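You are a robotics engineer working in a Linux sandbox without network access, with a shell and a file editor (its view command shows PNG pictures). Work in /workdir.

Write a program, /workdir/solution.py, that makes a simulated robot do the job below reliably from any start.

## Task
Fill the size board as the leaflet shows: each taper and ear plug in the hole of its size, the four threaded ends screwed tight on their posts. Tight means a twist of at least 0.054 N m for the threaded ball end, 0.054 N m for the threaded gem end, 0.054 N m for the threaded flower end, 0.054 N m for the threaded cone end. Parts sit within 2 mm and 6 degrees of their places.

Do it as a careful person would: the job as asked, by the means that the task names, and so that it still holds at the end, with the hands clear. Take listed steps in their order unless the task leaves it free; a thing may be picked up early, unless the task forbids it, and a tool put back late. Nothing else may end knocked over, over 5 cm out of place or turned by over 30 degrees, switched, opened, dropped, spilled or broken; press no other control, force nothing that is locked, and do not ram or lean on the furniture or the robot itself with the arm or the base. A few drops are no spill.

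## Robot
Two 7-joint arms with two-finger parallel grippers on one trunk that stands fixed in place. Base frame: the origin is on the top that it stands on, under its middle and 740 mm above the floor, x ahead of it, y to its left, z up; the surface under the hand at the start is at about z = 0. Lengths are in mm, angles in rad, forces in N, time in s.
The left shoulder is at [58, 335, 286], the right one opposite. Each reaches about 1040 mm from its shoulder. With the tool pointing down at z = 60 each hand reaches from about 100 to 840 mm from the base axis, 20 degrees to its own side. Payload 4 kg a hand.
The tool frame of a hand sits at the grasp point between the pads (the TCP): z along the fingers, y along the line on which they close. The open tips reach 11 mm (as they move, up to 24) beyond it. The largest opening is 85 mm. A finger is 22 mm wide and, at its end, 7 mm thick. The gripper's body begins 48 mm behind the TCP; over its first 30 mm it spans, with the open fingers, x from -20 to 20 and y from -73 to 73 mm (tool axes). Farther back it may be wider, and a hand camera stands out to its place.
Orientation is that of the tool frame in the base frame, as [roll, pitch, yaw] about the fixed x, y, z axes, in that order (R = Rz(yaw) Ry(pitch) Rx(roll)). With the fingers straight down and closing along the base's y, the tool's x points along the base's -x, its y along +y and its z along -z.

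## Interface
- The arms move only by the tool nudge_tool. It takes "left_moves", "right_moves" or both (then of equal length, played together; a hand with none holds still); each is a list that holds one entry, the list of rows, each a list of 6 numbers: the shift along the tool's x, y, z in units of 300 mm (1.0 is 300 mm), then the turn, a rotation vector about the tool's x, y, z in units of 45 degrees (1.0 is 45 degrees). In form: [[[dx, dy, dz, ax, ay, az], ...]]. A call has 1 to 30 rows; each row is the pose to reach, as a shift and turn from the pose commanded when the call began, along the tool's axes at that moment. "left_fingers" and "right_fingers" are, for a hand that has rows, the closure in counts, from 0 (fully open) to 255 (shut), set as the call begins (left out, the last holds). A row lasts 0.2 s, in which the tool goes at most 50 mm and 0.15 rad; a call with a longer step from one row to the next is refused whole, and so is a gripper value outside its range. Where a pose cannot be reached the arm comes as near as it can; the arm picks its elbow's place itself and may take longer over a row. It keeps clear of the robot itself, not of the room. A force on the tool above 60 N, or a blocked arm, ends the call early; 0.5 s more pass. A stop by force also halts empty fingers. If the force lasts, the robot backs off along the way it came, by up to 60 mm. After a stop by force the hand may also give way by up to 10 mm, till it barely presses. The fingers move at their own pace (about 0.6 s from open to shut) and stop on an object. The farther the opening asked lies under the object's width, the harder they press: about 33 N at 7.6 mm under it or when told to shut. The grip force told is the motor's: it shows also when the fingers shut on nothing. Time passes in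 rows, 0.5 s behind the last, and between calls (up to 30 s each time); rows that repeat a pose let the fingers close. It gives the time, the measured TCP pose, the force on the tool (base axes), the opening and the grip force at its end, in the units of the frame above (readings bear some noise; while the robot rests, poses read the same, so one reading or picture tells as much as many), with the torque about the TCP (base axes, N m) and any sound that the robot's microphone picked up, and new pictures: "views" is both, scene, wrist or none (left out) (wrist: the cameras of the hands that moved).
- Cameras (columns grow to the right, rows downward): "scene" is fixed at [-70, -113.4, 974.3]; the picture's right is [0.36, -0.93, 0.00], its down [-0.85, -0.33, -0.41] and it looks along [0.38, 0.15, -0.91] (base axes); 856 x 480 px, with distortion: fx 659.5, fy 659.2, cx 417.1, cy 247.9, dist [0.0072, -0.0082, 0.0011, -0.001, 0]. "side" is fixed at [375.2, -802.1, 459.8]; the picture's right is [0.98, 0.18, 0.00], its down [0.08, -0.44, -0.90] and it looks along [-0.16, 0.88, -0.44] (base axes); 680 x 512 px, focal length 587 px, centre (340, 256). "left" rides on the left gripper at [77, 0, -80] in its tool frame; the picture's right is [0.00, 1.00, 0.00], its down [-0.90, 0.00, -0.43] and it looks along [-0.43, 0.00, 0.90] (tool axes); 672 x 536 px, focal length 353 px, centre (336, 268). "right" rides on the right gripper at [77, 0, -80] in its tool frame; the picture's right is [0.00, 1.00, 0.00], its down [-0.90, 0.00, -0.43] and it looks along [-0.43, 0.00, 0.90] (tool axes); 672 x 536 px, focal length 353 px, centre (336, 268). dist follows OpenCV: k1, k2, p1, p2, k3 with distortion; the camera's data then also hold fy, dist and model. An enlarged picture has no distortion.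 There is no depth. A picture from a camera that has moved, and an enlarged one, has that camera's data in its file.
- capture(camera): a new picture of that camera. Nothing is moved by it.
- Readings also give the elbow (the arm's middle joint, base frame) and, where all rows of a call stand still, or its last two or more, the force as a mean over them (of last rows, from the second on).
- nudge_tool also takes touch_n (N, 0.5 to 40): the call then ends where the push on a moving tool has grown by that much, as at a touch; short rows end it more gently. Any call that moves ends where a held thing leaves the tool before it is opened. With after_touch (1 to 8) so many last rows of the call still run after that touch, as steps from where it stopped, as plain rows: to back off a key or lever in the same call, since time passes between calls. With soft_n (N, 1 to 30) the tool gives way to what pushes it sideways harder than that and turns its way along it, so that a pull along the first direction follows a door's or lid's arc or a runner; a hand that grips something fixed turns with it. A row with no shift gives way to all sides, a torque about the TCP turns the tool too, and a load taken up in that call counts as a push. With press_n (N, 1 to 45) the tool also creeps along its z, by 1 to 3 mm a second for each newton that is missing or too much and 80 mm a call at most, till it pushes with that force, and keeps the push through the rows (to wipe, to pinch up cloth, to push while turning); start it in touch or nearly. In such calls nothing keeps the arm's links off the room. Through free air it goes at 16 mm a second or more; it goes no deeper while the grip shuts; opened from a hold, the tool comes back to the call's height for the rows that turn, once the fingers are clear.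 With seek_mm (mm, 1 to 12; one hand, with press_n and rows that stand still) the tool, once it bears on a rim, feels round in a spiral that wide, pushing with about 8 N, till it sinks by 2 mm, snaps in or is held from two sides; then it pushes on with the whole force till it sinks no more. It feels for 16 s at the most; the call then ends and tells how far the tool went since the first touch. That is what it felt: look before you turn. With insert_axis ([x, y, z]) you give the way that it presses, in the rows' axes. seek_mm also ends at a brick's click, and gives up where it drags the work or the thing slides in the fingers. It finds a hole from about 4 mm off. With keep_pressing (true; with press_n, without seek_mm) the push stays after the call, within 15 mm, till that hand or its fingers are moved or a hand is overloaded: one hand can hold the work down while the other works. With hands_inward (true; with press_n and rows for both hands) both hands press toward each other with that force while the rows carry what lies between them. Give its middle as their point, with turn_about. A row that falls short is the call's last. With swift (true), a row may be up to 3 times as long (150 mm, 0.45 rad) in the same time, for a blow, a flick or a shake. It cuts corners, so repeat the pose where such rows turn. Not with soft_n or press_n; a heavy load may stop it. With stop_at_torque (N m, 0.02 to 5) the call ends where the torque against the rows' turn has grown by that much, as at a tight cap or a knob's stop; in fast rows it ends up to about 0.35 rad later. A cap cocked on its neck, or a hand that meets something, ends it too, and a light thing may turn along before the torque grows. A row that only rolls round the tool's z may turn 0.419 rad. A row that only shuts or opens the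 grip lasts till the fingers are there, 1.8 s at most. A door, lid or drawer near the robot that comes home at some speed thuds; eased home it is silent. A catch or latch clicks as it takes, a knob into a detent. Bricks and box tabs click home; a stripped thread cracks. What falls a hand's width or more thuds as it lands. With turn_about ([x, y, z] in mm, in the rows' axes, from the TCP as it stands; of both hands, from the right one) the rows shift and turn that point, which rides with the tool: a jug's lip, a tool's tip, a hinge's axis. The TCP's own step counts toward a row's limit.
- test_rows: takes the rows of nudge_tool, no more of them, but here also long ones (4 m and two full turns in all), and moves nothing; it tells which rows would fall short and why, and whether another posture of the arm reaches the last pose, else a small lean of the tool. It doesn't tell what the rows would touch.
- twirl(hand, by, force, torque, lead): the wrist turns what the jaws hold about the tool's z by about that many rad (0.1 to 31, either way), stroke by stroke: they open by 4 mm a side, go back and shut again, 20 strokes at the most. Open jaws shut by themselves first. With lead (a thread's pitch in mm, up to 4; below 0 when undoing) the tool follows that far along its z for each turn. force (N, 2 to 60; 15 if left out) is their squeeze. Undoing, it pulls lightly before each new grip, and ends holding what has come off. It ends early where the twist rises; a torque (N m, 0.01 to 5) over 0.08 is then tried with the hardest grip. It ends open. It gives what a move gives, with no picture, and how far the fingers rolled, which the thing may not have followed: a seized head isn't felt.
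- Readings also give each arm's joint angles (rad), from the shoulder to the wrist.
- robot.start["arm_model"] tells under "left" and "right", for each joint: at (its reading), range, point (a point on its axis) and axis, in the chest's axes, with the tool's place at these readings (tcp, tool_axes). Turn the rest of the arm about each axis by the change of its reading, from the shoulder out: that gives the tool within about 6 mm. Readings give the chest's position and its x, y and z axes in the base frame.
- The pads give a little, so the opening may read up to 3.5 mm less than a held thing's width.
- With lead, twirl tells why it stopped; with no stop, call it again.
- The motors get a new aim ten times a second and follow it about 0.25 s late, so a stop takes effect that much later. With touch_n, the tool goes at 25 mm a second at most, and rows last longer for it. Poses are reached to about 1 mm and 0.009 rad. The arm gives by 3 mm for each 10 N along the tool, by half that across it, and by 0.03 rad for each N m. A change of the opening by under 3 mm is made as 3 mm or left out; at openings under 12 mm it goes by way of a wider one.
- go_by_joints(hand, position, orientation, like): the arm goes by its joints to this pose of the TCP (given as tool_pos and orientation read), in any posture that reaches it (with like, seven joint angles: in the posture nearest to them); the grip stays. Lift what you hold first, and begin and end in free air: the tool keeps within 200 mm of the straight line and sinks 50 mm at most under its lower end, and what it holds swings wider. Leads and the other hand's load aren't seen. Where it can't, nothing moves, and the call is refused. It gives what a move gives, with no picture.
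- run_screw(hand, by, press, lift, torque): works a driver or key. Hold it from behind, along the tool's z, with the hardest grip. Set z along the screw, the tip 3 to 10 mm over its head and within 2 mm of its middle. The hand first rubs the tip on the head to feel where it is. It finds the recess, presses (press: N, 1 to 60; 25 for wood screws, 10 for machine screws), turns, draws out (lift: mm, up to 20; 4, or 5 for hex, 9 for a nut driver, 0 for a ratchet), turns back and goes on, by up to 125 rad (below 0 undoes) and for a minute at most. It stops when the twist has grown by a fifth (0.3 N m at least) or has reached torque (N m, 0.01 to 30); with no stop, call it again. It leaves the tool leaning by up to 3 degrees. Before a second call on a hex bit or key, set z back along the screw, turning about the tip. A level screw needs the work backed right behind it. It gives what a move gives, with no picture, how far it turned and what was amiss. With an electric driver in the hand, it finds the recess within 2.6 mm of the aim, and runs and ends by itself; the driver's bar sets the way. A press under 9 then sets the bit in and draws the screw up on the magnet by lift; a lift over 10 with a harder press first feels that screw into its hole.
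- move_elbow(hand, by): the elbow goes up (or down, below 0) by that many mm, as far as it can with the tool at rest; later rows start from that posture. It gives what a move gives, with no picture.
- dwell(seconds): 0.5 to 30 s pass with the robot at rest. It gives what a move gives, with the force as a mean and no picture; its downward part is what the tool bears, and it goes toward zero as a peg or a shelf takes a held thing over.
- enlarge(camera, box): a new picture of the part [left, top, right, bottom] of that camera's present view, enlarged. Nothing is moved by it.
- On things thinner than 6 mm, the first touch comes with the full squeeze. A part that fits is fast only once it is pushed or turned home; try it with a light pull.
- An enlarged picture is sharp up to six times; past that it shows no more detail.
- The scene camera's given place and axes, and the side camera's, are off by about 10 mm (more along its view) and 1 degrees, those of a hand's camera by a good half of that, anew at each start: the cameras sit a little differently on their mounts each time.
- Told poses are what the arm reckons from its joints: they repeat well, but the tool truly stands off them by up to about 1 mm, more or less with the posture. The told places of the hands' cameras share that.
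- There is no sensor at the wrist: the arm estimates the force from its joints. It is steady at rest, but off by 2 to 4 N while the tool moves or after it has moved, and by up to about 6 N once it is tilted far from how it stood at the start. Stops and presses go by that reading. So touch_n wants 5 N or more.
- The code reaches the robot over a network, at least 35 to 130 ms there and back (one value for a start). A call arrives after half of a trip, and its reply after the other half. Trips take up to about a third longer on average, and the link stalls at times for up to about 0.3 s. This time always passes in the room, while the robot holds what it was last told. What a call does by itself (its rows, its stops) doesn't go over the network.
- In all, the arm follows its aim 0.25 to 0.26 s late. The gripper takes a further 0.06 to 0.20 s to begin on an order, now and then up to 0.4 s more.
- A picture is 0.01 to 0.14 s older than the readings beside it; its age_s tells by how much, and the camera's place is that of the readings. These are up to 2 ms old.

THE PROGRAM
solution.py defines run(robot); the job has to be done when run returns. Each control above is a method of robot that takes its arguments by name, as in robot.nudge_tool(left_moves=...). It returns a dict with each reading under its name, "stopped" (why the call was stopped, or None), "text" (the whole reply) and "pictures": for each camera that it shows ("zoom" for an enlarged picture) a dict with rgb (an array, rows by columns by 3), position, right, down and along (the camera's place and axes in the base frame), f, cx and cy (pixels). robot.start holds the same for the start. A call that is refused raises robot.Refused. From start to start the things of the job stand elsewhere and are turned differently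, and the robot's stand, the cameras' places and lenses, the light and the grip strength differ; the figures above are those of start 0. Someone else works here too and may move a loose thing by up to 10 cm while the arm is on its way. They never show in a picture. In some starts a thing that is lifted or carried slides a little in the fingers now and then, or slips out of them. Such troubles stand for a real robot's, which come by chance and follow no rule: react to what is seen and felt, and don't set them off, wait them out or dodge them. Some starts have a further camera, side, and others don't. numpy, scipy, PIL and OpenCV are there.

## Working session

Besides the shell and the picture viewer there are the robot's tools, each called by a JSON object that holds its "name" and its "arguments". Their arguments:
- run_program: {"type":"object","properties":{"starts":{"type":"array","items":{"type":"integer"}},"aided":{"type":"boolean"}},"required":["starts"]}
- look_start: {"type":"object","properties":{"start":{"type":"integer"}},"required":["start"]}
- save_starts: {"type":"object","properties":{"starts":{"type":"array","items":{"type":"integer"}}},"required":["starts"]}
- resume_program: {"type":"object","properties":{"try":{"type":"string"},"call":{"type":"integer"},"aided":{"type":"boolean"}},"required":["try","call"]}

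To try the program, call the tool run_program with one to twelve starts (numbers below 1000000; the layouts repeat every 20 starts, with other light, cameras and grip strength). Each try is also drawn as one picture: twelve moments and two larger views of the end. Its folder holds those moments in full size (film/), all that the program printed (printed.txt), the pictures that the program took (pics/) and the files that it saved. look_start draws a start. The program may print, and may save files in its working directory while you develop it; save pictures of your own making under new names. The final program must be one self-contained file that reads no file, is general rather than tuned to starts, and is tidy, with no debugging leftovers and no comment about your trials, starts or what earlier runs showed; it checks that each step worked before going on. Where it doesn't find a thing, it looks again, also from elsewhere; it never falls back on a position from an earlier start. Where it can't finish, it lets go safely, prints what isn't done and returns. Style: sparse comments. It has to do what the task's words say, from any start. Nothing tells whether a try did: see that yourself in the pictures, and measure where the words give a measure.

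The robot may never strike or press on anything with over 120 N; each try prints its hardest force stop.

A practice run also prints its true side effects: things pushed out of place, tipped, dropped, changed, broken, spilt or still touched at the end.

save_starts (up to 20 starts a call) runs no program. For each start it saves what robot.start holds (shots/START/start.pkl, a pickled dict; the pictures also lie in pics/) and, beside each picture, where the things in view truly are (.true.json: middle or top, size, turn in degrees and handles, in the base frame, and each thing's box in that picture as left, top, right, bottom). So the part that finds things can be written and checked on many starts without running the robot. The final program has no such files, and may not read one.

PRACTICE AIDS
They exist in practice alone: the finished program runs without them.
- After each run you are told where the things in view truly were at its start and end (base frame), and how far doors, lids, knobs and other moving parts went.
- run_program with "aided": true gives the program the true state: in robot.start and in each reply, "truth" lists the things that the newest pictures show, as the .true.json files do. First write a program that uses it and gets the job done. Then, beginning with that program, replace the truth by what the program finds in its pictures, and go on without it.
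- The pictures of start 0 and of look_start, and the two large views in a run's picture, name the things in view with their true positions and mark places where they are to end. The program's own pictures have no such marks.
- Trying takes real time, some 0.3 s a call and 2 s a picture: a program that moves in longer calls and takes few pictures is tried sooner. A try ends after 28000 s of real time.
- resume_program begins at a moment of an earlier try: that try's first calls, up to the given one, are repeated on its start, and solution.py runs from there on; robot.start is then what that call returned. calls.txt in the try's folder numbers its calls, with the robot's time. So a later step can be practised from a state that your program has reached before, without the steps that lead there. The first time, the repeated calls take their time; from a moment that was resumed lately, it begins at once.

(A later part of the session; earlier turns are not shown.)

```bash
cd /workdir && cat src/90_job.py
```

```text
# ---------------------------------------------------------------- the job

TWIST = 0.075  # N m; the ends count as tight from 0.054
LEAD = 0.7


def aligned(axis, goal):
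    """The least turn that brings one direction to another."""
    return from_rotvec(unit(np.cross(axis, goal)) * angle_between(axis, goal))


def seat_error(view, part, room):
    """How far from its seat a part shows in a view; inf if it doesn't show there."""
    seat = room.seat(part)
    sight = PartSight(view, part, seat.apply(part.middle))
    score, pose, floor = sight.match(seat, room.floor(seat.p), 7)
    pose = fit_part([sight], pose, floor, [5, 5, 0.02, 0.05, 0.05, 1]).pose
    print("  check", part.name, round(score, 2), (pose.p - seat.p).round(1)) #D
    return norm(pose.p - seat.p) if score > CREDIBLE else np.inf


class Transfer:
    """One part's way in one hand, from the approach to the release."""

    def __init__(self, scout, part):
        self.scout, self.room, self.part = scout, scout.room, part
        self.plan = Planner(self.room, scout.arms, part).plan()
        self.arm, self.grasp = self.plan.pick.arm, self.plan.grasp
        self.held = None  # the part in the tool's frame
        print("  plan", self.arm.hand, self.grasp.goal, "angle", round(angle_between(-self.grasp.hold.axis, EZ) / DEG), "pitch", round(self.grasp.pitch / DEG), "open", round(self.plan.opening), "cost", round(self.plan.cost, 1), self.plan.put.pose.p.round()) #D

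    def run(self):
        try:
            seated = self.room.at_seat(self.part) and self.grasp.goal == "board"
            self.grip()
            if not seated:
                self.lift()
            if self.grasp.goal != "board":
                return self.put_down(self.plan.put)
            if not seated:
                self.insert()
            self.push_home()
        except Setback:
            self.give_up()
            raise

    @property
    def foot(self):
        return (self.arm.pose @ self.held).p

    def holding(self):
        least = 4 if self.grasp.goal == "aside" else 2 * self.part.pieces[0][-1, 1] - 3.5
        return least < self.arm.width < self.grasp.width + 2.5

    def slide(self, pose, **options):
        stopped = self.arm.slide(pose, **options)
        if stopped:
            raise Setback(stopped)

    def aim_at_part(self):
        """Looks at the part from where the approach begins, and gives that pose anew."""
        part = self.part
        sight = PartSight(self.arm.look(part.centre, part.height + 55), part, part.centre)
        match = sight.match(part.pose, part.floor, 8)
        score, pose, _ = fit_part([sight], match.pose, part.floor, [5, 5, 0.02, 0.05, 0.05, 2])
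        print("  near", round(score, 2), (pose.p - part.pose.p).round(1)) #D
        if score < CREDIBLE or norm(pose.p - part.pose.p) > 6:
            dump("near", sight.view, part, part.pose) #D
            raise Setback(f"the {part.name} isn't where it was")
        start = self.plan.pick.pose.shifted(pose.apply(part.middle) - part.centre)
        if part.lies:
            start = pose @ part.pose.inverse() @ self.plan.pick.pose
        part.pose = pose
        return start

    def grip(self):
        arm, part = self.arm, self.part
        part.failures.append((self.grasp.goal, self.plan.pick.pose.R))
        arm.fingers(self.plan.opening)
        self.scout.go(self.plan.pick)
        start = self.aim_at_part()
        goal = start.shifted(self.grasp.back * start.axis)
        self.slide(start.shifted(5 * start.axis))
        arm.slide(goal, touch_n=10)
        if norm(arm.pose.p - goal.p) < 2.5:
            arm.fingers(max(self.grasp.width - 22, 0))
        print("  grip", arm.width, round(self.grasp.width, 1), (arm.pose.p - goal.p).round(1)) #D
        if not self.holding():
            arm.fingers(self.plan.opening)
            arm.slide(start)
            raise Setback(f"the fingers didn't get hold of the {part.name}")
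        self.held, part.pose = arm.pose.inverse() @ part.pose, None
        if self.grasp.goal != "aside":
            self.held = self.centred(self.held)
        spheres = part.spheres()
        arm.load = np.c_[self.held.apply(spheres[:, :3]), spheres[:, 3] + 2]

    def centred(self, held):
        """The nearest pose in the tool's frame that lies square between the fingers."""
        frame = aligned(held.axis, unit(held.axis * [1, 0, 1])) @ held.R
        return Pose(held.apply(self.part.middle) * [1, 0, 1] - frame @ self.part.middle, frame)

    def lift(self):
        arm = self.arm
        self.slide(arm.aim.shifted((max(self.part.floor - self.foot[2], 0) + 4) * EZ))
        self.slide(arm.aim.shifted(-30 * arm.aim.axis))
        self.measure_held()
        self.part.failures.clear()

    def measure_held(self):
        """Sees how the part sits in the fingers. Gives how far it has moved in them."""
        arm, part, before = self.arm, self.part, self.held
        if not self.holding():
            raise Setback(f"the {part.name} slipped out")
        if self.grasp.goal == "aside":
            return 0.0
        pose = arm.pose @ self.centred(before)
        centre = pose.apply(part.middle)
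        view = arm.look(centre, part.height + 45)
        sight = PartSight(view, part, centre, held=True)
        slid = (arm.pose.inverse() @ sight.match(pose, -FAR, 7, arm.pose.axis).pose)
        fits = [fit_part([sight], guess, -FAR, [2, 0.1, 0.1, 0.3, 3, 0.3], arm.pose.R)
                for guess in (pose, arm.pose @ self.centred(slid))]
        score, fitted, _ = fits[int(fits[1].score > fits[0].score + 0.05)]
        new = arm.pose.inverse() @ fitted #D
        print("  held", [round(float(f.score), 2) for f in fits], (new.p - self.held.p).round(1), (to_rotvec(new.R @ self.held.R.T) / DEG).round(1), "w", arm.width) #D
        if score < 0.5 or norm(new.p - self.held.p) > 2: dump("held", view, part, pose) #D
        if score > CREDIBLE:
            self.held = arm.pose.inverse() @ fitted
        return norm(self.held.p - before.p)

    def placed(self, foot, axis=EZ):
        """The tool's pose that brings the held part's foot there, with this axis."""
        frame = aligned(self.arm.aim.R @ self.held.axis, axis) @ self.arm.aim.R
        return Pose(foot - frame @ self.held.p, frame)

    def lower(self, goal):
        """Moves toward the goal till something is felt."""
        self.arm.slide(goal, step=2.0, touch_n=6)

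    def release(self, back):
        arm = self.arm
        arm.fingers(release_width(self.grasp))
        self.held, arm.load = None, arm.load[:0]
        self.slide(arm.aim.shifted(-back * arm.aim.axis))

    def put_down(self, put):
        arm, part = self.arm, self.part
        self.scout.go(put)
        self.measure_held()
        planned = put.pose.shifted(-30 * EZ) @ self.grasp.hold.inverse()
        self.slide(self.placed(planned.p + 6 * EZ, planned.axis), touch_n=12)
        self.lower(arm.aim.shifted(-11 * EZ))
        print("  down", (self.foot - planned.p).round(1), arm.read("contact_force")) #D
        arm.slide(arm.pose.shifted(0.7 * EZ))
        heading = np.arctan2(planned.axis[1], planned.axis[0])
        tilt = 0 if self.grasp.goal == "standing" else abs(self.grasp.pitch)
        part.pose, part.floor = part.resting(planned.apply(part.middle) * [1, 1, 0], tilt, heading), 0
        self.release(self.grasp.back)

    def over_seat(self, height):
        return self.placed(self.room.board.apply(np.r_[self.part.seat[:2], height]))

    def sight_board(self, slack):
        return self.scout.sight_board(self.arm.look(), slack, self.part.solids(self.arm.pose @ self.held))

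    def check_hold(self):
        if self.measure_held() > 2.5:
            raise Setback(f"the {self.part.name} slid in the fingers")

    def insert(self):
        arm, part = self.arm, self.part
        self.scout.go(self.plan.put)
        if not self.sight_board(15):
            self.scout.find_board(arm)
            self.scout.go(Planner(self.room, [arm], part).put(arm, self.grasp))
            if not self.sight_board(15):
                raise Setback("the board isn't found")
        self.check_hold()
        self.slide(self.over_seat(HOVER - 5))
        self.slide(self.over_seat(part.rim + 12), touch_n=12)
        self.sight_board(3)
        self.check_hold()
        self.slide(self.over_seat(part.rim + 4), touch_n=12)
        self.lower(self.over_seat(part.seat[2] - 2))
        print("  touch", (self.foot - self.room.seat(part).p).round(1), arm.read("contact_force")) #D

    def push_home(self):
        arm, part, seat = self.arm, self.part, self.room.seat(self.part)
        inside = part.rim - 2.5 if part.family == "end" else part.seat[2] + 2
        arm.press(8, rows=6)
        print("  press", (self.foot - seat.p).round(1), arm.read("contact_force")) #D
        if self.foot[2] > inside:
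            arm.press(8, seek_mm=3)
            print("  seek", (self.foot - seat.p).round(1), self.scout.rig.reading["stopped"]) #D
        if not self.holding():
            raise Setback(f"the {part.name} slipped out")
        if self.foot[2] > inside or norm((self.foot - seat.p)[:2]) > 4:
            raise Setback(f"the {part.name} doesn't go in")
        part.pose, part.floor = seat, float(self.room.floor(seat.p))
        if part.family == "end":
            self.screw()
        self.release(self.grasp.back)
        self.scout.sight_board(arm.look(), 4)
        if seat_error(arm.look(part.centre, part.height + 55), part, self.room) > 2.5:
            raise Setback(f"the {part.name} doesn't sit right")
        part.pose, part.done = self.room.seat(part), True

    def screw(self):
        """Turns the end till two tries in a row stop at the twist."""
        arm, self.held, tight = self.arm, None, 0
        for _ in range(7):
            reply = self.scout.rig.call("twirl", hand=arm.hand, by=25, force=18, torque=TWIST, lead=LEAD)
            arm.aim = arm.pose
            print("  twirl", reply["fingers rolled"], reply["strokes"], (arm.pose.p - self.room.seat(self.part).p).round(1), reply["stopped"]) #D
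            tight = tight + 1 if "twist" in (reply["stopped"] or "") else 0
            if tight == 2:
                return
            if reply["stopped"] and not tight:
                break
        self.release(self.grasp.back)
        raise Setback(f"the {self.part.name} doesn't get tight")

    def give_up(self):
        """Leaves the part on the table, if it is still in the hand, and the hand in free air."""
        arm, part = self.arm, self.part
        if self.held is None:
            return
        below = self.foot * [1, 1, 0]
        arm.slide(arm.pose.shifted(max(HOVER - self.foot[2], 0) * EZ))
        if self.holding():
            self.grasp = self.grasp._replace(goal="standing" if self.grasp.goal == "board" else self.grasp.goal)
            with contextlib.suppress(Setback):
                return self.put_down(Planner(self.room, self.scout.arms, part).put(arm, self.grasp))
        if self.held is not None and self.holding():
            self.lower(arm.pose.shifted(-self.foot[2] * EZ))
        if part.pose is None:
            part.pose = part.resting(below, 0, 0)
        self.release(10)


class Job(Scout):
    def prepare(self):
        for step in (self.find_room, *(functools.partial(self.calibrate, arm) for arm in self.arms), self.survey):
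            for attempt in range(4):
                try:
                    step()
                    break
                except Setback as error:
                    print("SETBACK", error) #D
                    if attempt == 3:
                        raise

    def fit(self, part):
        """Tries to get one part to its seat. Gives what stood in the way, if it didn't."""
        setbacks = []
        for _ in range(20):
            print("PART", part.name, round(self.rig.reading["clock"])) #D
            try:
                if part.pose is not None and self.inspect(part):
                    Transfer(self, part).run()
                else:
                    self.survey()
                    raise Setback("it isn't found" if part.pose is None else "it was elsewhere")
            except Setback as error:
                print("SETBACK", error) #D
                setbacks.append(str(error))
            if part.done:
                return None
            if setbacks and setbacks.count(setbacks[-1]) > (1 if part.pose is None else 4):
                break
        return setbacks[-1] if setbacks else "it doesn't come to stand"

    def check(self):
        """Looks over the board; a part that shows at its seat in no view counts as not done."""
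        doubtful, room = [part for part in self.room.parts if part.done], self.room
        for bearing in (0, 45, -45, 180):
            if doubtful:
                view = self.show(room.board.apply([0, 0, 30]), 300, slant=30, bearing=bearing).look(room.board.p, 300)
                self.sight_board(view, 6)
                doubtful = [part for part in doubtful if seat_error(view, part, room) > 2.5]
        for part in doubtful:
            part.done = False


def run(robot):
    job, reasons = Job(robot), {}
    try:
        job.prepare()
        for _ in range(3):
            reasons = {part: job.fit(part) for part in job.room.pending()}
            job.check()
            if not job.room.pending():
                break
    except Setback as error:
        print(f"Stopped: {error}.")
    for arm in job.arms:
        with contextlib.suppress(Setback):
            job.park(arm)
    for part in job.room.pending():
        print(f"Not done: the {part.name} ({reasons.get(part) or 'not seen at its place'}).")
```

```bash
cd /workdir && cat src/10_base.py src/20_arm.py
```

```text
"""Fills the size board: the tapers, then the ear plugs, then the threaded ends. Units: mm, rad, N."""
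import contextlib
import copy
import functools
import itertools
from collections import namedtuple

import cv2
import numpy as np
from scipy.ndimage import map_coordinates
from scipy.optimize import least_squares, linear_sum_assignment
from scipy.sparse.csgraph import dijkstra
from scipy.spatial.transform import Rotation

HANDS = ("left", "right")
EX, EY, EZ = np.eye(3)
DOWN = np.diag([-1.0, 1.0, -1.0])
DEG = np.pi / 180


class Setback(Exception):
    """A step didn't work; it may be tried again."""


# ---------------------------------------------------------------- geometry

def norm(v):
    return np.linalg.norm(v, axis=-1)


def unit(v):
    return v / np.maximum(norm(v), 1e-9)[..., None]


def turn(axis, angle):
    k = np.cross(np.eye(3), axis)
    angle = np.asarray(angle, float)[..., None, None]
    return np.eye(3) + np.sin(angle) * k + (1 - np.cos(angle)) * (k @ k)


def from_rotvec(v):
    return Rotation.from_rotvec(v).as_matrix()


def to_rotvec(frame):
    return Rotation.from_matrix(frame).as_rotvec()


def angle_between(a, b):
    return float(np.arccos(np.clip(a @ b, -1, 1)))


def frame_along(axis):
    x = unit(np.cross(EX if abs(axis[0]) < 0.9 else EY, axis))
    return np.stack([x, np.cross(axis, x), axis], -1)


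def circle(count):
    a = np.arange(count) * 2 * np.pi / count
    return np.stack([np.cos(a), np.sin(a), 0 * a], -1)


class Pose(namedtuple("Pose", "p R")):
    """A position and a frame, or arrays of them."""

    def __matmul__(self, other):
        return Pose(self.p + np.einsum("...ij,...j->...i", self.R, other.p), self.R @ other.R)

    def inverse(self):
        return Pose(-np.einsum("...ji,...j->...i", self.R, self.p), np.swapaxes(self.R, -1, -2))

    def apply(self, points):
        origin = self.p if self.p.ndim == 1 else self.p[..., None, :]
        return np.asarray(points, float) @ np.swapaxes(self.R, -1, -2) + origin

    def shifted(self, by):
        return Pose(self.p + by, self.R)

    def pick(self, index):
        return Pose(self.p[index], self.R[index])

    @property
    def axis(self):
        return self.R[..., 2]


def flat_pose(x, y, yaw, z=0.0):
    return Pose(np.array([x, y, z], float), turn(EZ, yaw))


ORIGIN = flat_pose(0, 0, 0)
Solid = namedtuple("Solid", "pose half round")


def box(pose, low, high):
    low, high = np.array(low, float), np.array(high, float)
    return Solid(Pose(pose.apply((low + high) / 2), pose.R), np.abs(high - low) / 2, False)


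def cylinder(a, b, radius):
    a, b = np.array(a, float), np.array(b, float)
    return Solid(Pose((a + b) / 2, frame_along(unit(b - a))), np.array([radius, radius, norm(b - a) / 2]), True)


def clearance(solids, points, radii=0.0, enough=60.0):
    """Gap between each sphere and the nearest solid, up to enough."""
    flat = points.reshape(-1, 3).astype(np.float32)
    gap = np.full(len(flat), np.inf, np.float32)
    reach = enough + np.max(radii)
    low, high = flat.min(0) - reach, flat.max(0) + reach
    for pose, half, is_round in solids:
        extent = np.abs(pose.R) @ half
        if np.any(pose.p + extent < low) or np.any(pose.p - extent > high):
            continue
        x, y, z = np.abs(pose.R.T.astype(np.float32) @ (flat - pose.p.astype(np.float32)).T)
        sides = [np.sqrt(x * x + y * y) - half[0]] if is_round else [x - half[0], y - half[1]]
        sides = np.array(sides + [z - half[2]], np.float32)
        gap = np.minimum(gap, np.sqrt((np.maximum(sides, 0) ** 2).sum(0)) + np.minimum(sides.max(0), 0))
    return np.minimum(gap.reshape(points.shape[:-1]) - radii, enough)
# ---------------------------------------------------------------- the robot's body

MAST = [cylinder([0, 0, 0], [0, 0, 42], 51), cylinder([0, 0, 40], [0, 0, 90], 42),
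        box(ORIGIN, [-112, -27, 86], [68, 27, 106]), cylinder([-3, 0, 105], [-220, 0, 1000], 19)]
BEHIND_MAST = box(Pose(np.array([-3.0, 0, 105]), turn(EY, -0.24)), [-900, -1, -300], [0, 1, 900])  # no arm reaches round it
PAD_HALF_WIDTH, WIDEST = 11.0, 85.1
TALLEST = 97.0  # nothing loose on the table stands higher
SWIVELS = np.array([0, 0.25, -0.25, 0.5, -0.5, 0.8, -0.8, 1.1, -1.1])
JOINT_WEIGHTS = np.array([1.0, 1.5, 1.0, 1.5, 0.6, 0.9, 0.35])


def tip_reach(width):
    """How far the fingertips stand out beyond the TCP at this opening."""
    return np.sqrt(57.15 ** 2 - (width / 2 - 4.8) ** 2) - 32.75


@functools.lru_cache(64)
def hand_spheres(width):
    """Rows of x, y, z, radius in the tool frame. The radii include a margin."""
    y, tip = width / 2, tip_reach(width)
    half = [(x, y + t, tip, 0.6) for x in (0, 11) for t in (0, 7)]
    half += [(x, y + 3.5, tip - d, 4.3) for x in (2.5, 7.5) for d in (4, 11, 19, 28)]
    half += [(3, y + 9, tip - d, 6) for d in (12, 22)]
    half += [(5, y + 8, tip - 40, 12), (11, (y + 20) / 2, (tip - 120) / 2, 12)]
    half += [(5, (y + 26) * (1 - t) + 60 * t, (tip - 50) * (1 - t) - 70 * t, 14) for t in (0, 0.33, 0.66, 1)]
    half += [(0, 14, -68, 22), (0, 27, -88, 22), (19, 19, -119, 19)]
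    spheres = {(sx * a, sy * b, c, r) for a, b, c, r in half for sx in (1, -1) for sy in (1, -1)}
    spheres |= {(-47, b, c, 16) for b in (-8, 8) for c in (-95, -112)}
    spheres |= {(80, 0, -103, 27), (50, 0, -122, 14)}
    spheres |= {(a, b, -158, 20) for a in (42, 68) for b in (-30, 0, 30)}
    spheres |= {(0, 0, -c, 47) for c in (145, 180, 215, 250, 280)}
    return np.array(sorted(spheres))


def euler_zyz(frame, sign):
    return (np.arctan2(sign * frame[..., 1, 2], sign * frame[..., 0, 2]),
            np.arccos(np.clip(frame[..., 2, 2], -1, 1)) * sign,
            np.arctan2(sign * frame[..., 2, 1], -sign * frame[..., 2, 0]))


class Chain:
    """Kinematics of one arm, from the model that the robot tells."""

    def __init__(self, start, hand):
        model = start["arm_model"][hand]
        chest = Pose(np.array(start["chest position"]), np.array(start["chest axes"]).T)
        self.limits = np.array(model["range"])
        self.points = chest.apply(model["point"])
        self.axes = unit(np.array(model["axis"]) @ chest.R.T)
        self.tool = chest @ Pose(np.array(model["tcp"]), np.array(model["tool_axes"]).T)
        self.tool, self.points, self.axes = self.forward(-np.array(model["at"]))
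        self.signs = np.sign(self.axes[np.arange(7), [2, 1, 2, 1, 2, 1, 2]])
        heights = self.points[:, 2]
        self.upper, self.fore = heights[3] - heights[1], heights[5] - heights[3]
        self.wrist = self.tool.p[2] - heights[5]
        self.shoulder = np.r_[self.points[0, :2], heights[1]]
        self.column = cylinder(self.shoulder * [1, 1, 0], self.shoulder + 45 * EZ, 48)

    def forward(self, q):
        frame, shift = np.eye(3), np.zeros(q.shape[:-1] + (3,))
        points, axes = [], []
        for i in range(7):
            points.append(frame @ self.points[i] + shift)
            axes.append(frame @ self.axes[i] + 0 * shift)
            frame = frame @ turn(self.axes[i], q[..., i])
            shift = points[-1] - frame @ self.points[i]
        return Pose(shift, frame) @ self.tool, np.stack(points, -2), np.stack(axes, -2)

    def _ideal_inverse(self, p, frame, swivel, flips):
        to_wrist = p - self.wrist * frame[..., 2] - self.shoulder
        u = unit(to_wrist)
        cosine = (norm(to_wrist) ** 2 - self.upper ** 2 - self.fore ** 2) / (2 * self.upper * self.fore)
        bend = np.arccos(np.clip(cosine, -1, 1))
        lift = np.arctan2(self.fore * np.sin(bend), self.upper + self.fore * np.cos(bend))[..., None]
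        level = unit(np.cross(EZ, u))
        v = np.cos(swivel)[..., None] * np.cross(u, level) + np.sin(swivel)[..., None] * level
        z, y = np.cos(lift) * u + np.sin(lift) * v, np.cross(v, u)
        upper = np.stack([np.cross(y, z), y, z], -1)
        wrist = np.swapaxes(upper @ turn(EY, bend), -1, -2) @ frame @ self.tool.R.T
        angles = np.broadcast_arrays(*euler_zyz(upper, flips[0]), bend, *euler_zyz(wrist, flips[1]))
        return np.stack(angles, -1) * self.signs

    def inverse(self, pose, swivel, flips):
        """Joint angles for an elbow swivel and flips of shoulder and wrist, and their margin to the limits."""
        aim = pose.p
        for _ in range(3):
            q = self._ideal_inverse(aim, pose.R, swivel, flips)
            miss = pose.p - self.forward(q)[0].p
            aim = aim + miss
        return q, np.where(norm(miss) < 2, self.margin(q), -1.0)

    def margin(self, q):
        return np.minimum(q - self.limits[:, 0], self.limits[:, 1] - q).min(-1)

    def follow(self, q, pose):
        """The joint angles that the arm comes to when it moves on from q to a pose nearby."""
        for _ in range(5):
            tool, points, axes = self.forward(q)
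            twist = to_rotvec((pose.R @ np.swapaxes(tool.R, -1, -2)).reshape(-1, 3, 3)).reshape(tool.p.shape)
            error = np.concatenate([pose.p - tool.p, 300 * twist], -1)
            jacobian = np.concatenate([np.cross(axes, tool.p[..., None, :] - points), 300 * axes], -1)
            damped = np.swapaxes(jacobian, -1, -2) @ jacobian + 50 * np.eye(6)
            q = q + (jacobian @ np.linalg.solve(damped, error[..., None]))[..., 0]
        return q, np.where(norm(error) < 2, self.margin(q), -1.0)

    def link_spheres(self, q):
        """Spheres along the upper arm and forearm."""
        points = self.forward(q)[1]
        t = np.linspace(0, 1, 7)[1:, None]
        upper = points[..., 1:2, :] * (1 - t[1:]) + points[..., 3:4, :] * t[1:]
        fore = points[..., 3:4, :] * (1 - t) + points[..., 5:6, :] * t
        return np.concatenate([upper, fore], -2), np.array([68.0] * 4 + [75] + [62] * 6)

    def link_solids(self, q):
        tool, points, _ = self.forward(q)
        ends = [points[1], points[3], points[5], tool.apply([0, 0, -100])]
        solids = [cylinder(a - 45 * unit(b - a), b + 45 * unit(b - a), 55) for a, b in zip(ends, ends[1:])]
        return solids + [box(tool, [-60, -75, -170], [100, 75, 25]), self.column]


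class Arm:
    """One arm with its gripper and camera: plans and makes its moves."""

    def __init__(self, rig, hand):
        self.rig, self.hand = rig, hand
        self.chain = Chain(rig.reading, hand)
        self.aim = self.pose
        self.load = np.zeros((0, 4))
        self.camera = Camera(rig.reading["pictures"][hand], self.pose)
        self.home = None

    def read(self, name):
        return np.array(self.rig.reading[f"{self.hand}_{name}"], float)

    @property
    def pose(self):
        return Pose(self.read("tool_pos"), Rotation.from_euler("xyz", self.read("orientation")).as_matrix())

    @property
    def q(self):
        return self.read("joint angles")

    @property
    def width(self):
        return float(self.read("gripper_width"))

    @property
    def other(self):
        return self.rig.arms[HANDS[1 - HANDS.index(self.hand)]]

    def eyes(self, poses):
        return poses.p + poses.R @ self.camera.mount.p

    def own_solids(self, other_q=None):
        return MAST + self.other.chain.link_solids(self.other.q if other_q is None else other_q)

    def hand_gap(self, poses, solids, spheres, enough=60.0):
        return clearance(solids + [self.chain.column], poses.apply(spheres[:, :3]), spheres[:, 3], enough).min(-1)

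    def link_gap(self, q, solids):
        points, radii = self.chain.link_spheres(q)
        fore = clearance([self.chain.column], points[..., -4:, :], radii[-4:]).min(-1)
        return np.minimum(clearance(solids + [BEHIND_MAST], points, radii).min(-1), fore)

    def postures(self, poses, solids, near, then=None):
        """The best posture for each pose, with its cost (inf if none); then lists poses to go on to."""
        count = len(poses.p)
        swivel, *flips = (a.ravel() for a in np.meshgrid(SWIVELS, [1, -1], [1, -1]))
        q, margin = self.chain.inverse(poses.pick(np.s_[:, None]), swivel, flips)
        rows, columns = np.nonzero(margin > 0.04)
        best, cost = np.zeros((count, 7)), np.full(count, np.inf)
        if not len(rows):
            return best, cost
        q, margin = q[rows, columns], margin[rows, columns]
        gap = self.link_gap(q, solids)
        for pose in then or []:
            later, later_margin = self.chain.follow(q, pose.pick(rows))
            margin, gap = np.minimum(margin, later_margin), np.minimum(gap, self.link_gap(later, solids))
        price = (0.25 * np.abs(q - near) @ JOINT_WEIGHTS + 0.5 * swivel[columns] ** 2
                 + 4 * np.maximum(0.3 - margin, 0) + 0.03 * np.maximum(40 - gap, 0)
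                 + 2 * np.maximum(0.25 - np.abs(q[:, 5]), 0) + 0.3 * np.maximum(np.abs(q[:, [2, 4]]) - 1.5, 0).sum(1))
        price[(margin < 0.04) | (gap < 0)] = np.inf
        order = np.argsort(-price)
        best[rows[order]], cost[rows[order]] = q[order], price[order]
        return best, cost

    def _gap(self, q, solids, spheres):
        return np.minimum(self.hand_gap(self.chain.forward(q)[0], solids, spheres, 30), self.link_gap(q, solids) + 18)

    def _stops(self, start, goal):
        """Postures that a way round may lead through: off both ends, and over the line between them."""
        ends = self.chain.forward(np.array([start, goal]))[0]
        share, rise, ahead = (a.reshape(-1, 1) for a in np.meshgrid((0.25, 0.5, 0.75), (140, 190), (0, 100)))
        q = start + (goal - start) * share
        places = (ends.p[0] + (ends.p[1] - ends.p[0]) * share) * [1, 1, 0] + rise * EZ + ahead * EX
        for end, p, frame in zip((start, goal), *ends):
            shifts = [up * EZ for up in (30, 70, 130, 220)] + [[80, 0, 80], [160, 0, 100], -70 * frame[:, 2]]
            q, places = np.vstack([q, [end] * len(shifts)]), np.vstack([places, p + shifts])
        stops, margin = self.chain.follow(q, Pose(places, self.chain.forward(q)[0].R))
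        return np.vstack([stops[margin > 0.03]] + ([self.home.q] if self.home else []))

    def _scattered(self, start, goal, rng):
        stops = start + (goal - start) * rng.uniform(0, 1, (200, 1)) + rng.normal(0, rng.uniform(0.05, 0.5, (200, 1)), (200, 7))
        return stops[(self.chain.margin(stops) > 0.05) & (self.chain.forward(stops)[0].p[:, 2] > 130)]

    def route(self, goal, solids, cruise, attempt):
        """Postures to go through, by straight lines in joint space; None if there is no way."""
        start = self.q
        spheres = np.vstack([hand_spheres(self.width), self.load])
        ends = np.array([start, goal])
        end_poses, end_gaps = self.chain.forward(ends)[0], self._gap(ends, solids, spheres)

        def lowest(poses):
            return (poses.apply(spheres[:, :3])[..., 2] - spheres[:, 3]).min(-1)

        def free(a, b):
            q = np.linspace(a, b, int(np.abs(b - a) @ JOINT_WEIGHTS / 0.035) + 3)
            poses = self.chain.forward(q)[0]
            away = poses.p[:, None] - end_poses.p
            climb = np.minimum((lowest(end_poses) - 4 + norm(away[..., :2])).min(1), cruise)
            needed = np.minimum((end_gaps - 2 + 0.1 * norm(away)).min(1), 12)
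            return np.all(lowest(poses) >= climb) and np.all(self._gap(q, solids, spheres) >= needed)

        if attempt == 0 and free(start, goal):
            return [goal]
        stops = self._stops(start, goal)
        if attempt:
            stops = np.vstack([stops, self._scattered(start, goal, np.random.default_rng(attempt))])
        nodes = np.vstack([ends, stops[self._gap(stops, solids, spheres) > 12][:70]])
        lengths = np.abs(nodes[:, None] - nodes) @ JOINT_WEIGHTS + 0.3
        if len(self.load):  # what is carried stays low
            lengths += np.maximum(self.chain.forward(nodes)[0].p[:, 2] - 170, 0) / 100
        lengths[0, 1] = lengths[1, 0] = 0
        checked = set()
        for _ in range(500):
            before = dijkstra(lengths, indices=1, return_predecessors=True)[1]
            if before[0] < 0:
                break
            path = [0]
            while path[-1] != 1:
                path.append(before[path[-1]])
            for a, b in zip(path, path[1:]):
                if (a, b) not in checked and not free(nodes[a], nodes[b]):
                    lengths[a, b] = lengths[b, a] = 0
                    break
                checked.add((a, b))
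            else:
                return list(nodes[path[1:]])
        return None

    def travel(self, goal, pose, solids):
        """Goes to the pose, in the posture goal; on the way it keeps above all loose things if it can."""
        solids = solids + self.own_solids()
        for attempt in range(4):
            stops = self.route(goal, solids, TALLEST if attempt < 2 else 0, attempt)
            try:
                for stop in stops or []:
                    pieces = int(np.abs(stop - self.q)[:6].max() / 1.0) + 1
                    for q in np.linspace(self.q, stop, pieces + 1)[1:]:
                        self._go(q, pose if np.allclose(q, goal) else self.chain.forward(q)[0])
                if stops:
                    return
            except self.rig.robot.Refused as error: #D
                print("REFUSED", str(error)[:200]) #D
            except self.rig.robot.Refused:
                continue
        raise Setback(f"the {self.hand} arm found no way")

    def _go(self, q, pose):
        orientation = Rotation.from_matrix(pose.R).as_euler("xyz")
        reply = self.rig.call("go_by_joints", hand=self.hand, position=pose.p.tolist(),
                              orientation=orientation.tolist(), like=q.tolist())
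        self.aim = self.pose if reply["stopped"] else pose
        if reply["stopped"]:
            raise Setback(reply["stopped"])

    def nudge(self, rows, **options):
        return self.rig.call("nudge_tool", **{f"{self.hand}_moves": [np.asarray(rows, float).tolist()]}, **options)

    def slide(self, pose, step=12.0, **options):
        """Moves in a straight line. Returns why it stopped short, or None."""
        shift = self.aim.inverse() @ pose
        twist = to_rotvec(shift.R)
        count = min(int(max(norm(shift.p) / step, norm(twist) / 0.1)) + 1, 29)
        shares = np.r_[np.arange(1, count + 1) / count, 1][:, None]
        stopped = self.nudge(shares * np.r_[shift.p / 300, twist / (45 * DEG)], **options)["stopped"]
        miss = norm(self.pose.p - pose.p)
        self.aim = self.pose if stopped or miss > 1.5 else pose
        return stopped or ("the arm fell short" if miss > 5 else None)

    def press(self, force, rows=4, **options):
        reply = self.nudge(np.zeros((rows, 6)), press_n=force, **options)
        self.aim = self.pose
        return reply

    def fingers(self, width):
        counts = int(np.clip(round((WIDEST - width) * 3), 0, 255))
        self.nudge(np.zeros((3, 6)), **{f"{self.hand}_fingers": counts})
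        if norm(self.pose.p - self.aim.p) > 1.2:
            self.aim = self.pose

    def look(self, point=None, field=None):
        """A picture: the whole view, or so many mm of it round a point."""
        if self.rig.moving:
            self.rig.call("dwell", seconds=0.5)
        if point is None:
            return View(self, self.rig.robot.capture(camera=self.hand)["pictures"][self.hand])
        part = self.camera.box_around(self.pose.inverse().apply(point), field)
        return View(self, self.rig.robot.enlarge(camera=self.hand, box=part)["pictures"]["zoom"])


class Rig:
    """The robot with its latest readings."""

    def __init__(self, robot):
        self.robot, self.reading, self.moving = robot, robot.start, False
        self.arms = {hand: Arm(self, hand) for hand in HANDS}

    def call(self, name, **arguments):
        self.reading = getattr(self.robot, name)(**arguments)
        self.moving = name != "dwell"
        r = self.reading #D
        h = arguments.get("hand") or ("left" if "left_moves" in arguments else "right" if "right_moves" in arguments else getattr(self, "h", "left")); self.h = h #D
        rest = [l for l in r["text"].split("\n") if not l.startswith(("left_", "right_", "chest", "clock", "left joint", "right joint", "hardest", "stops so"))] #D
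        opts = {k: v for k, v in arguments.items() if not isinstance(v, list) and k != "hand"} #D
        with open("log.txt", "a") as f: print(round(r["clock"], 1), name, h, opts, r[h + "_tool_pos"], r[h + "_orientation"], "F", r[h + "_contact_force"], "w", r[h + "_gripper_width"], " | ".join(rest)[:300], file=f) #D
        return self.reading
```

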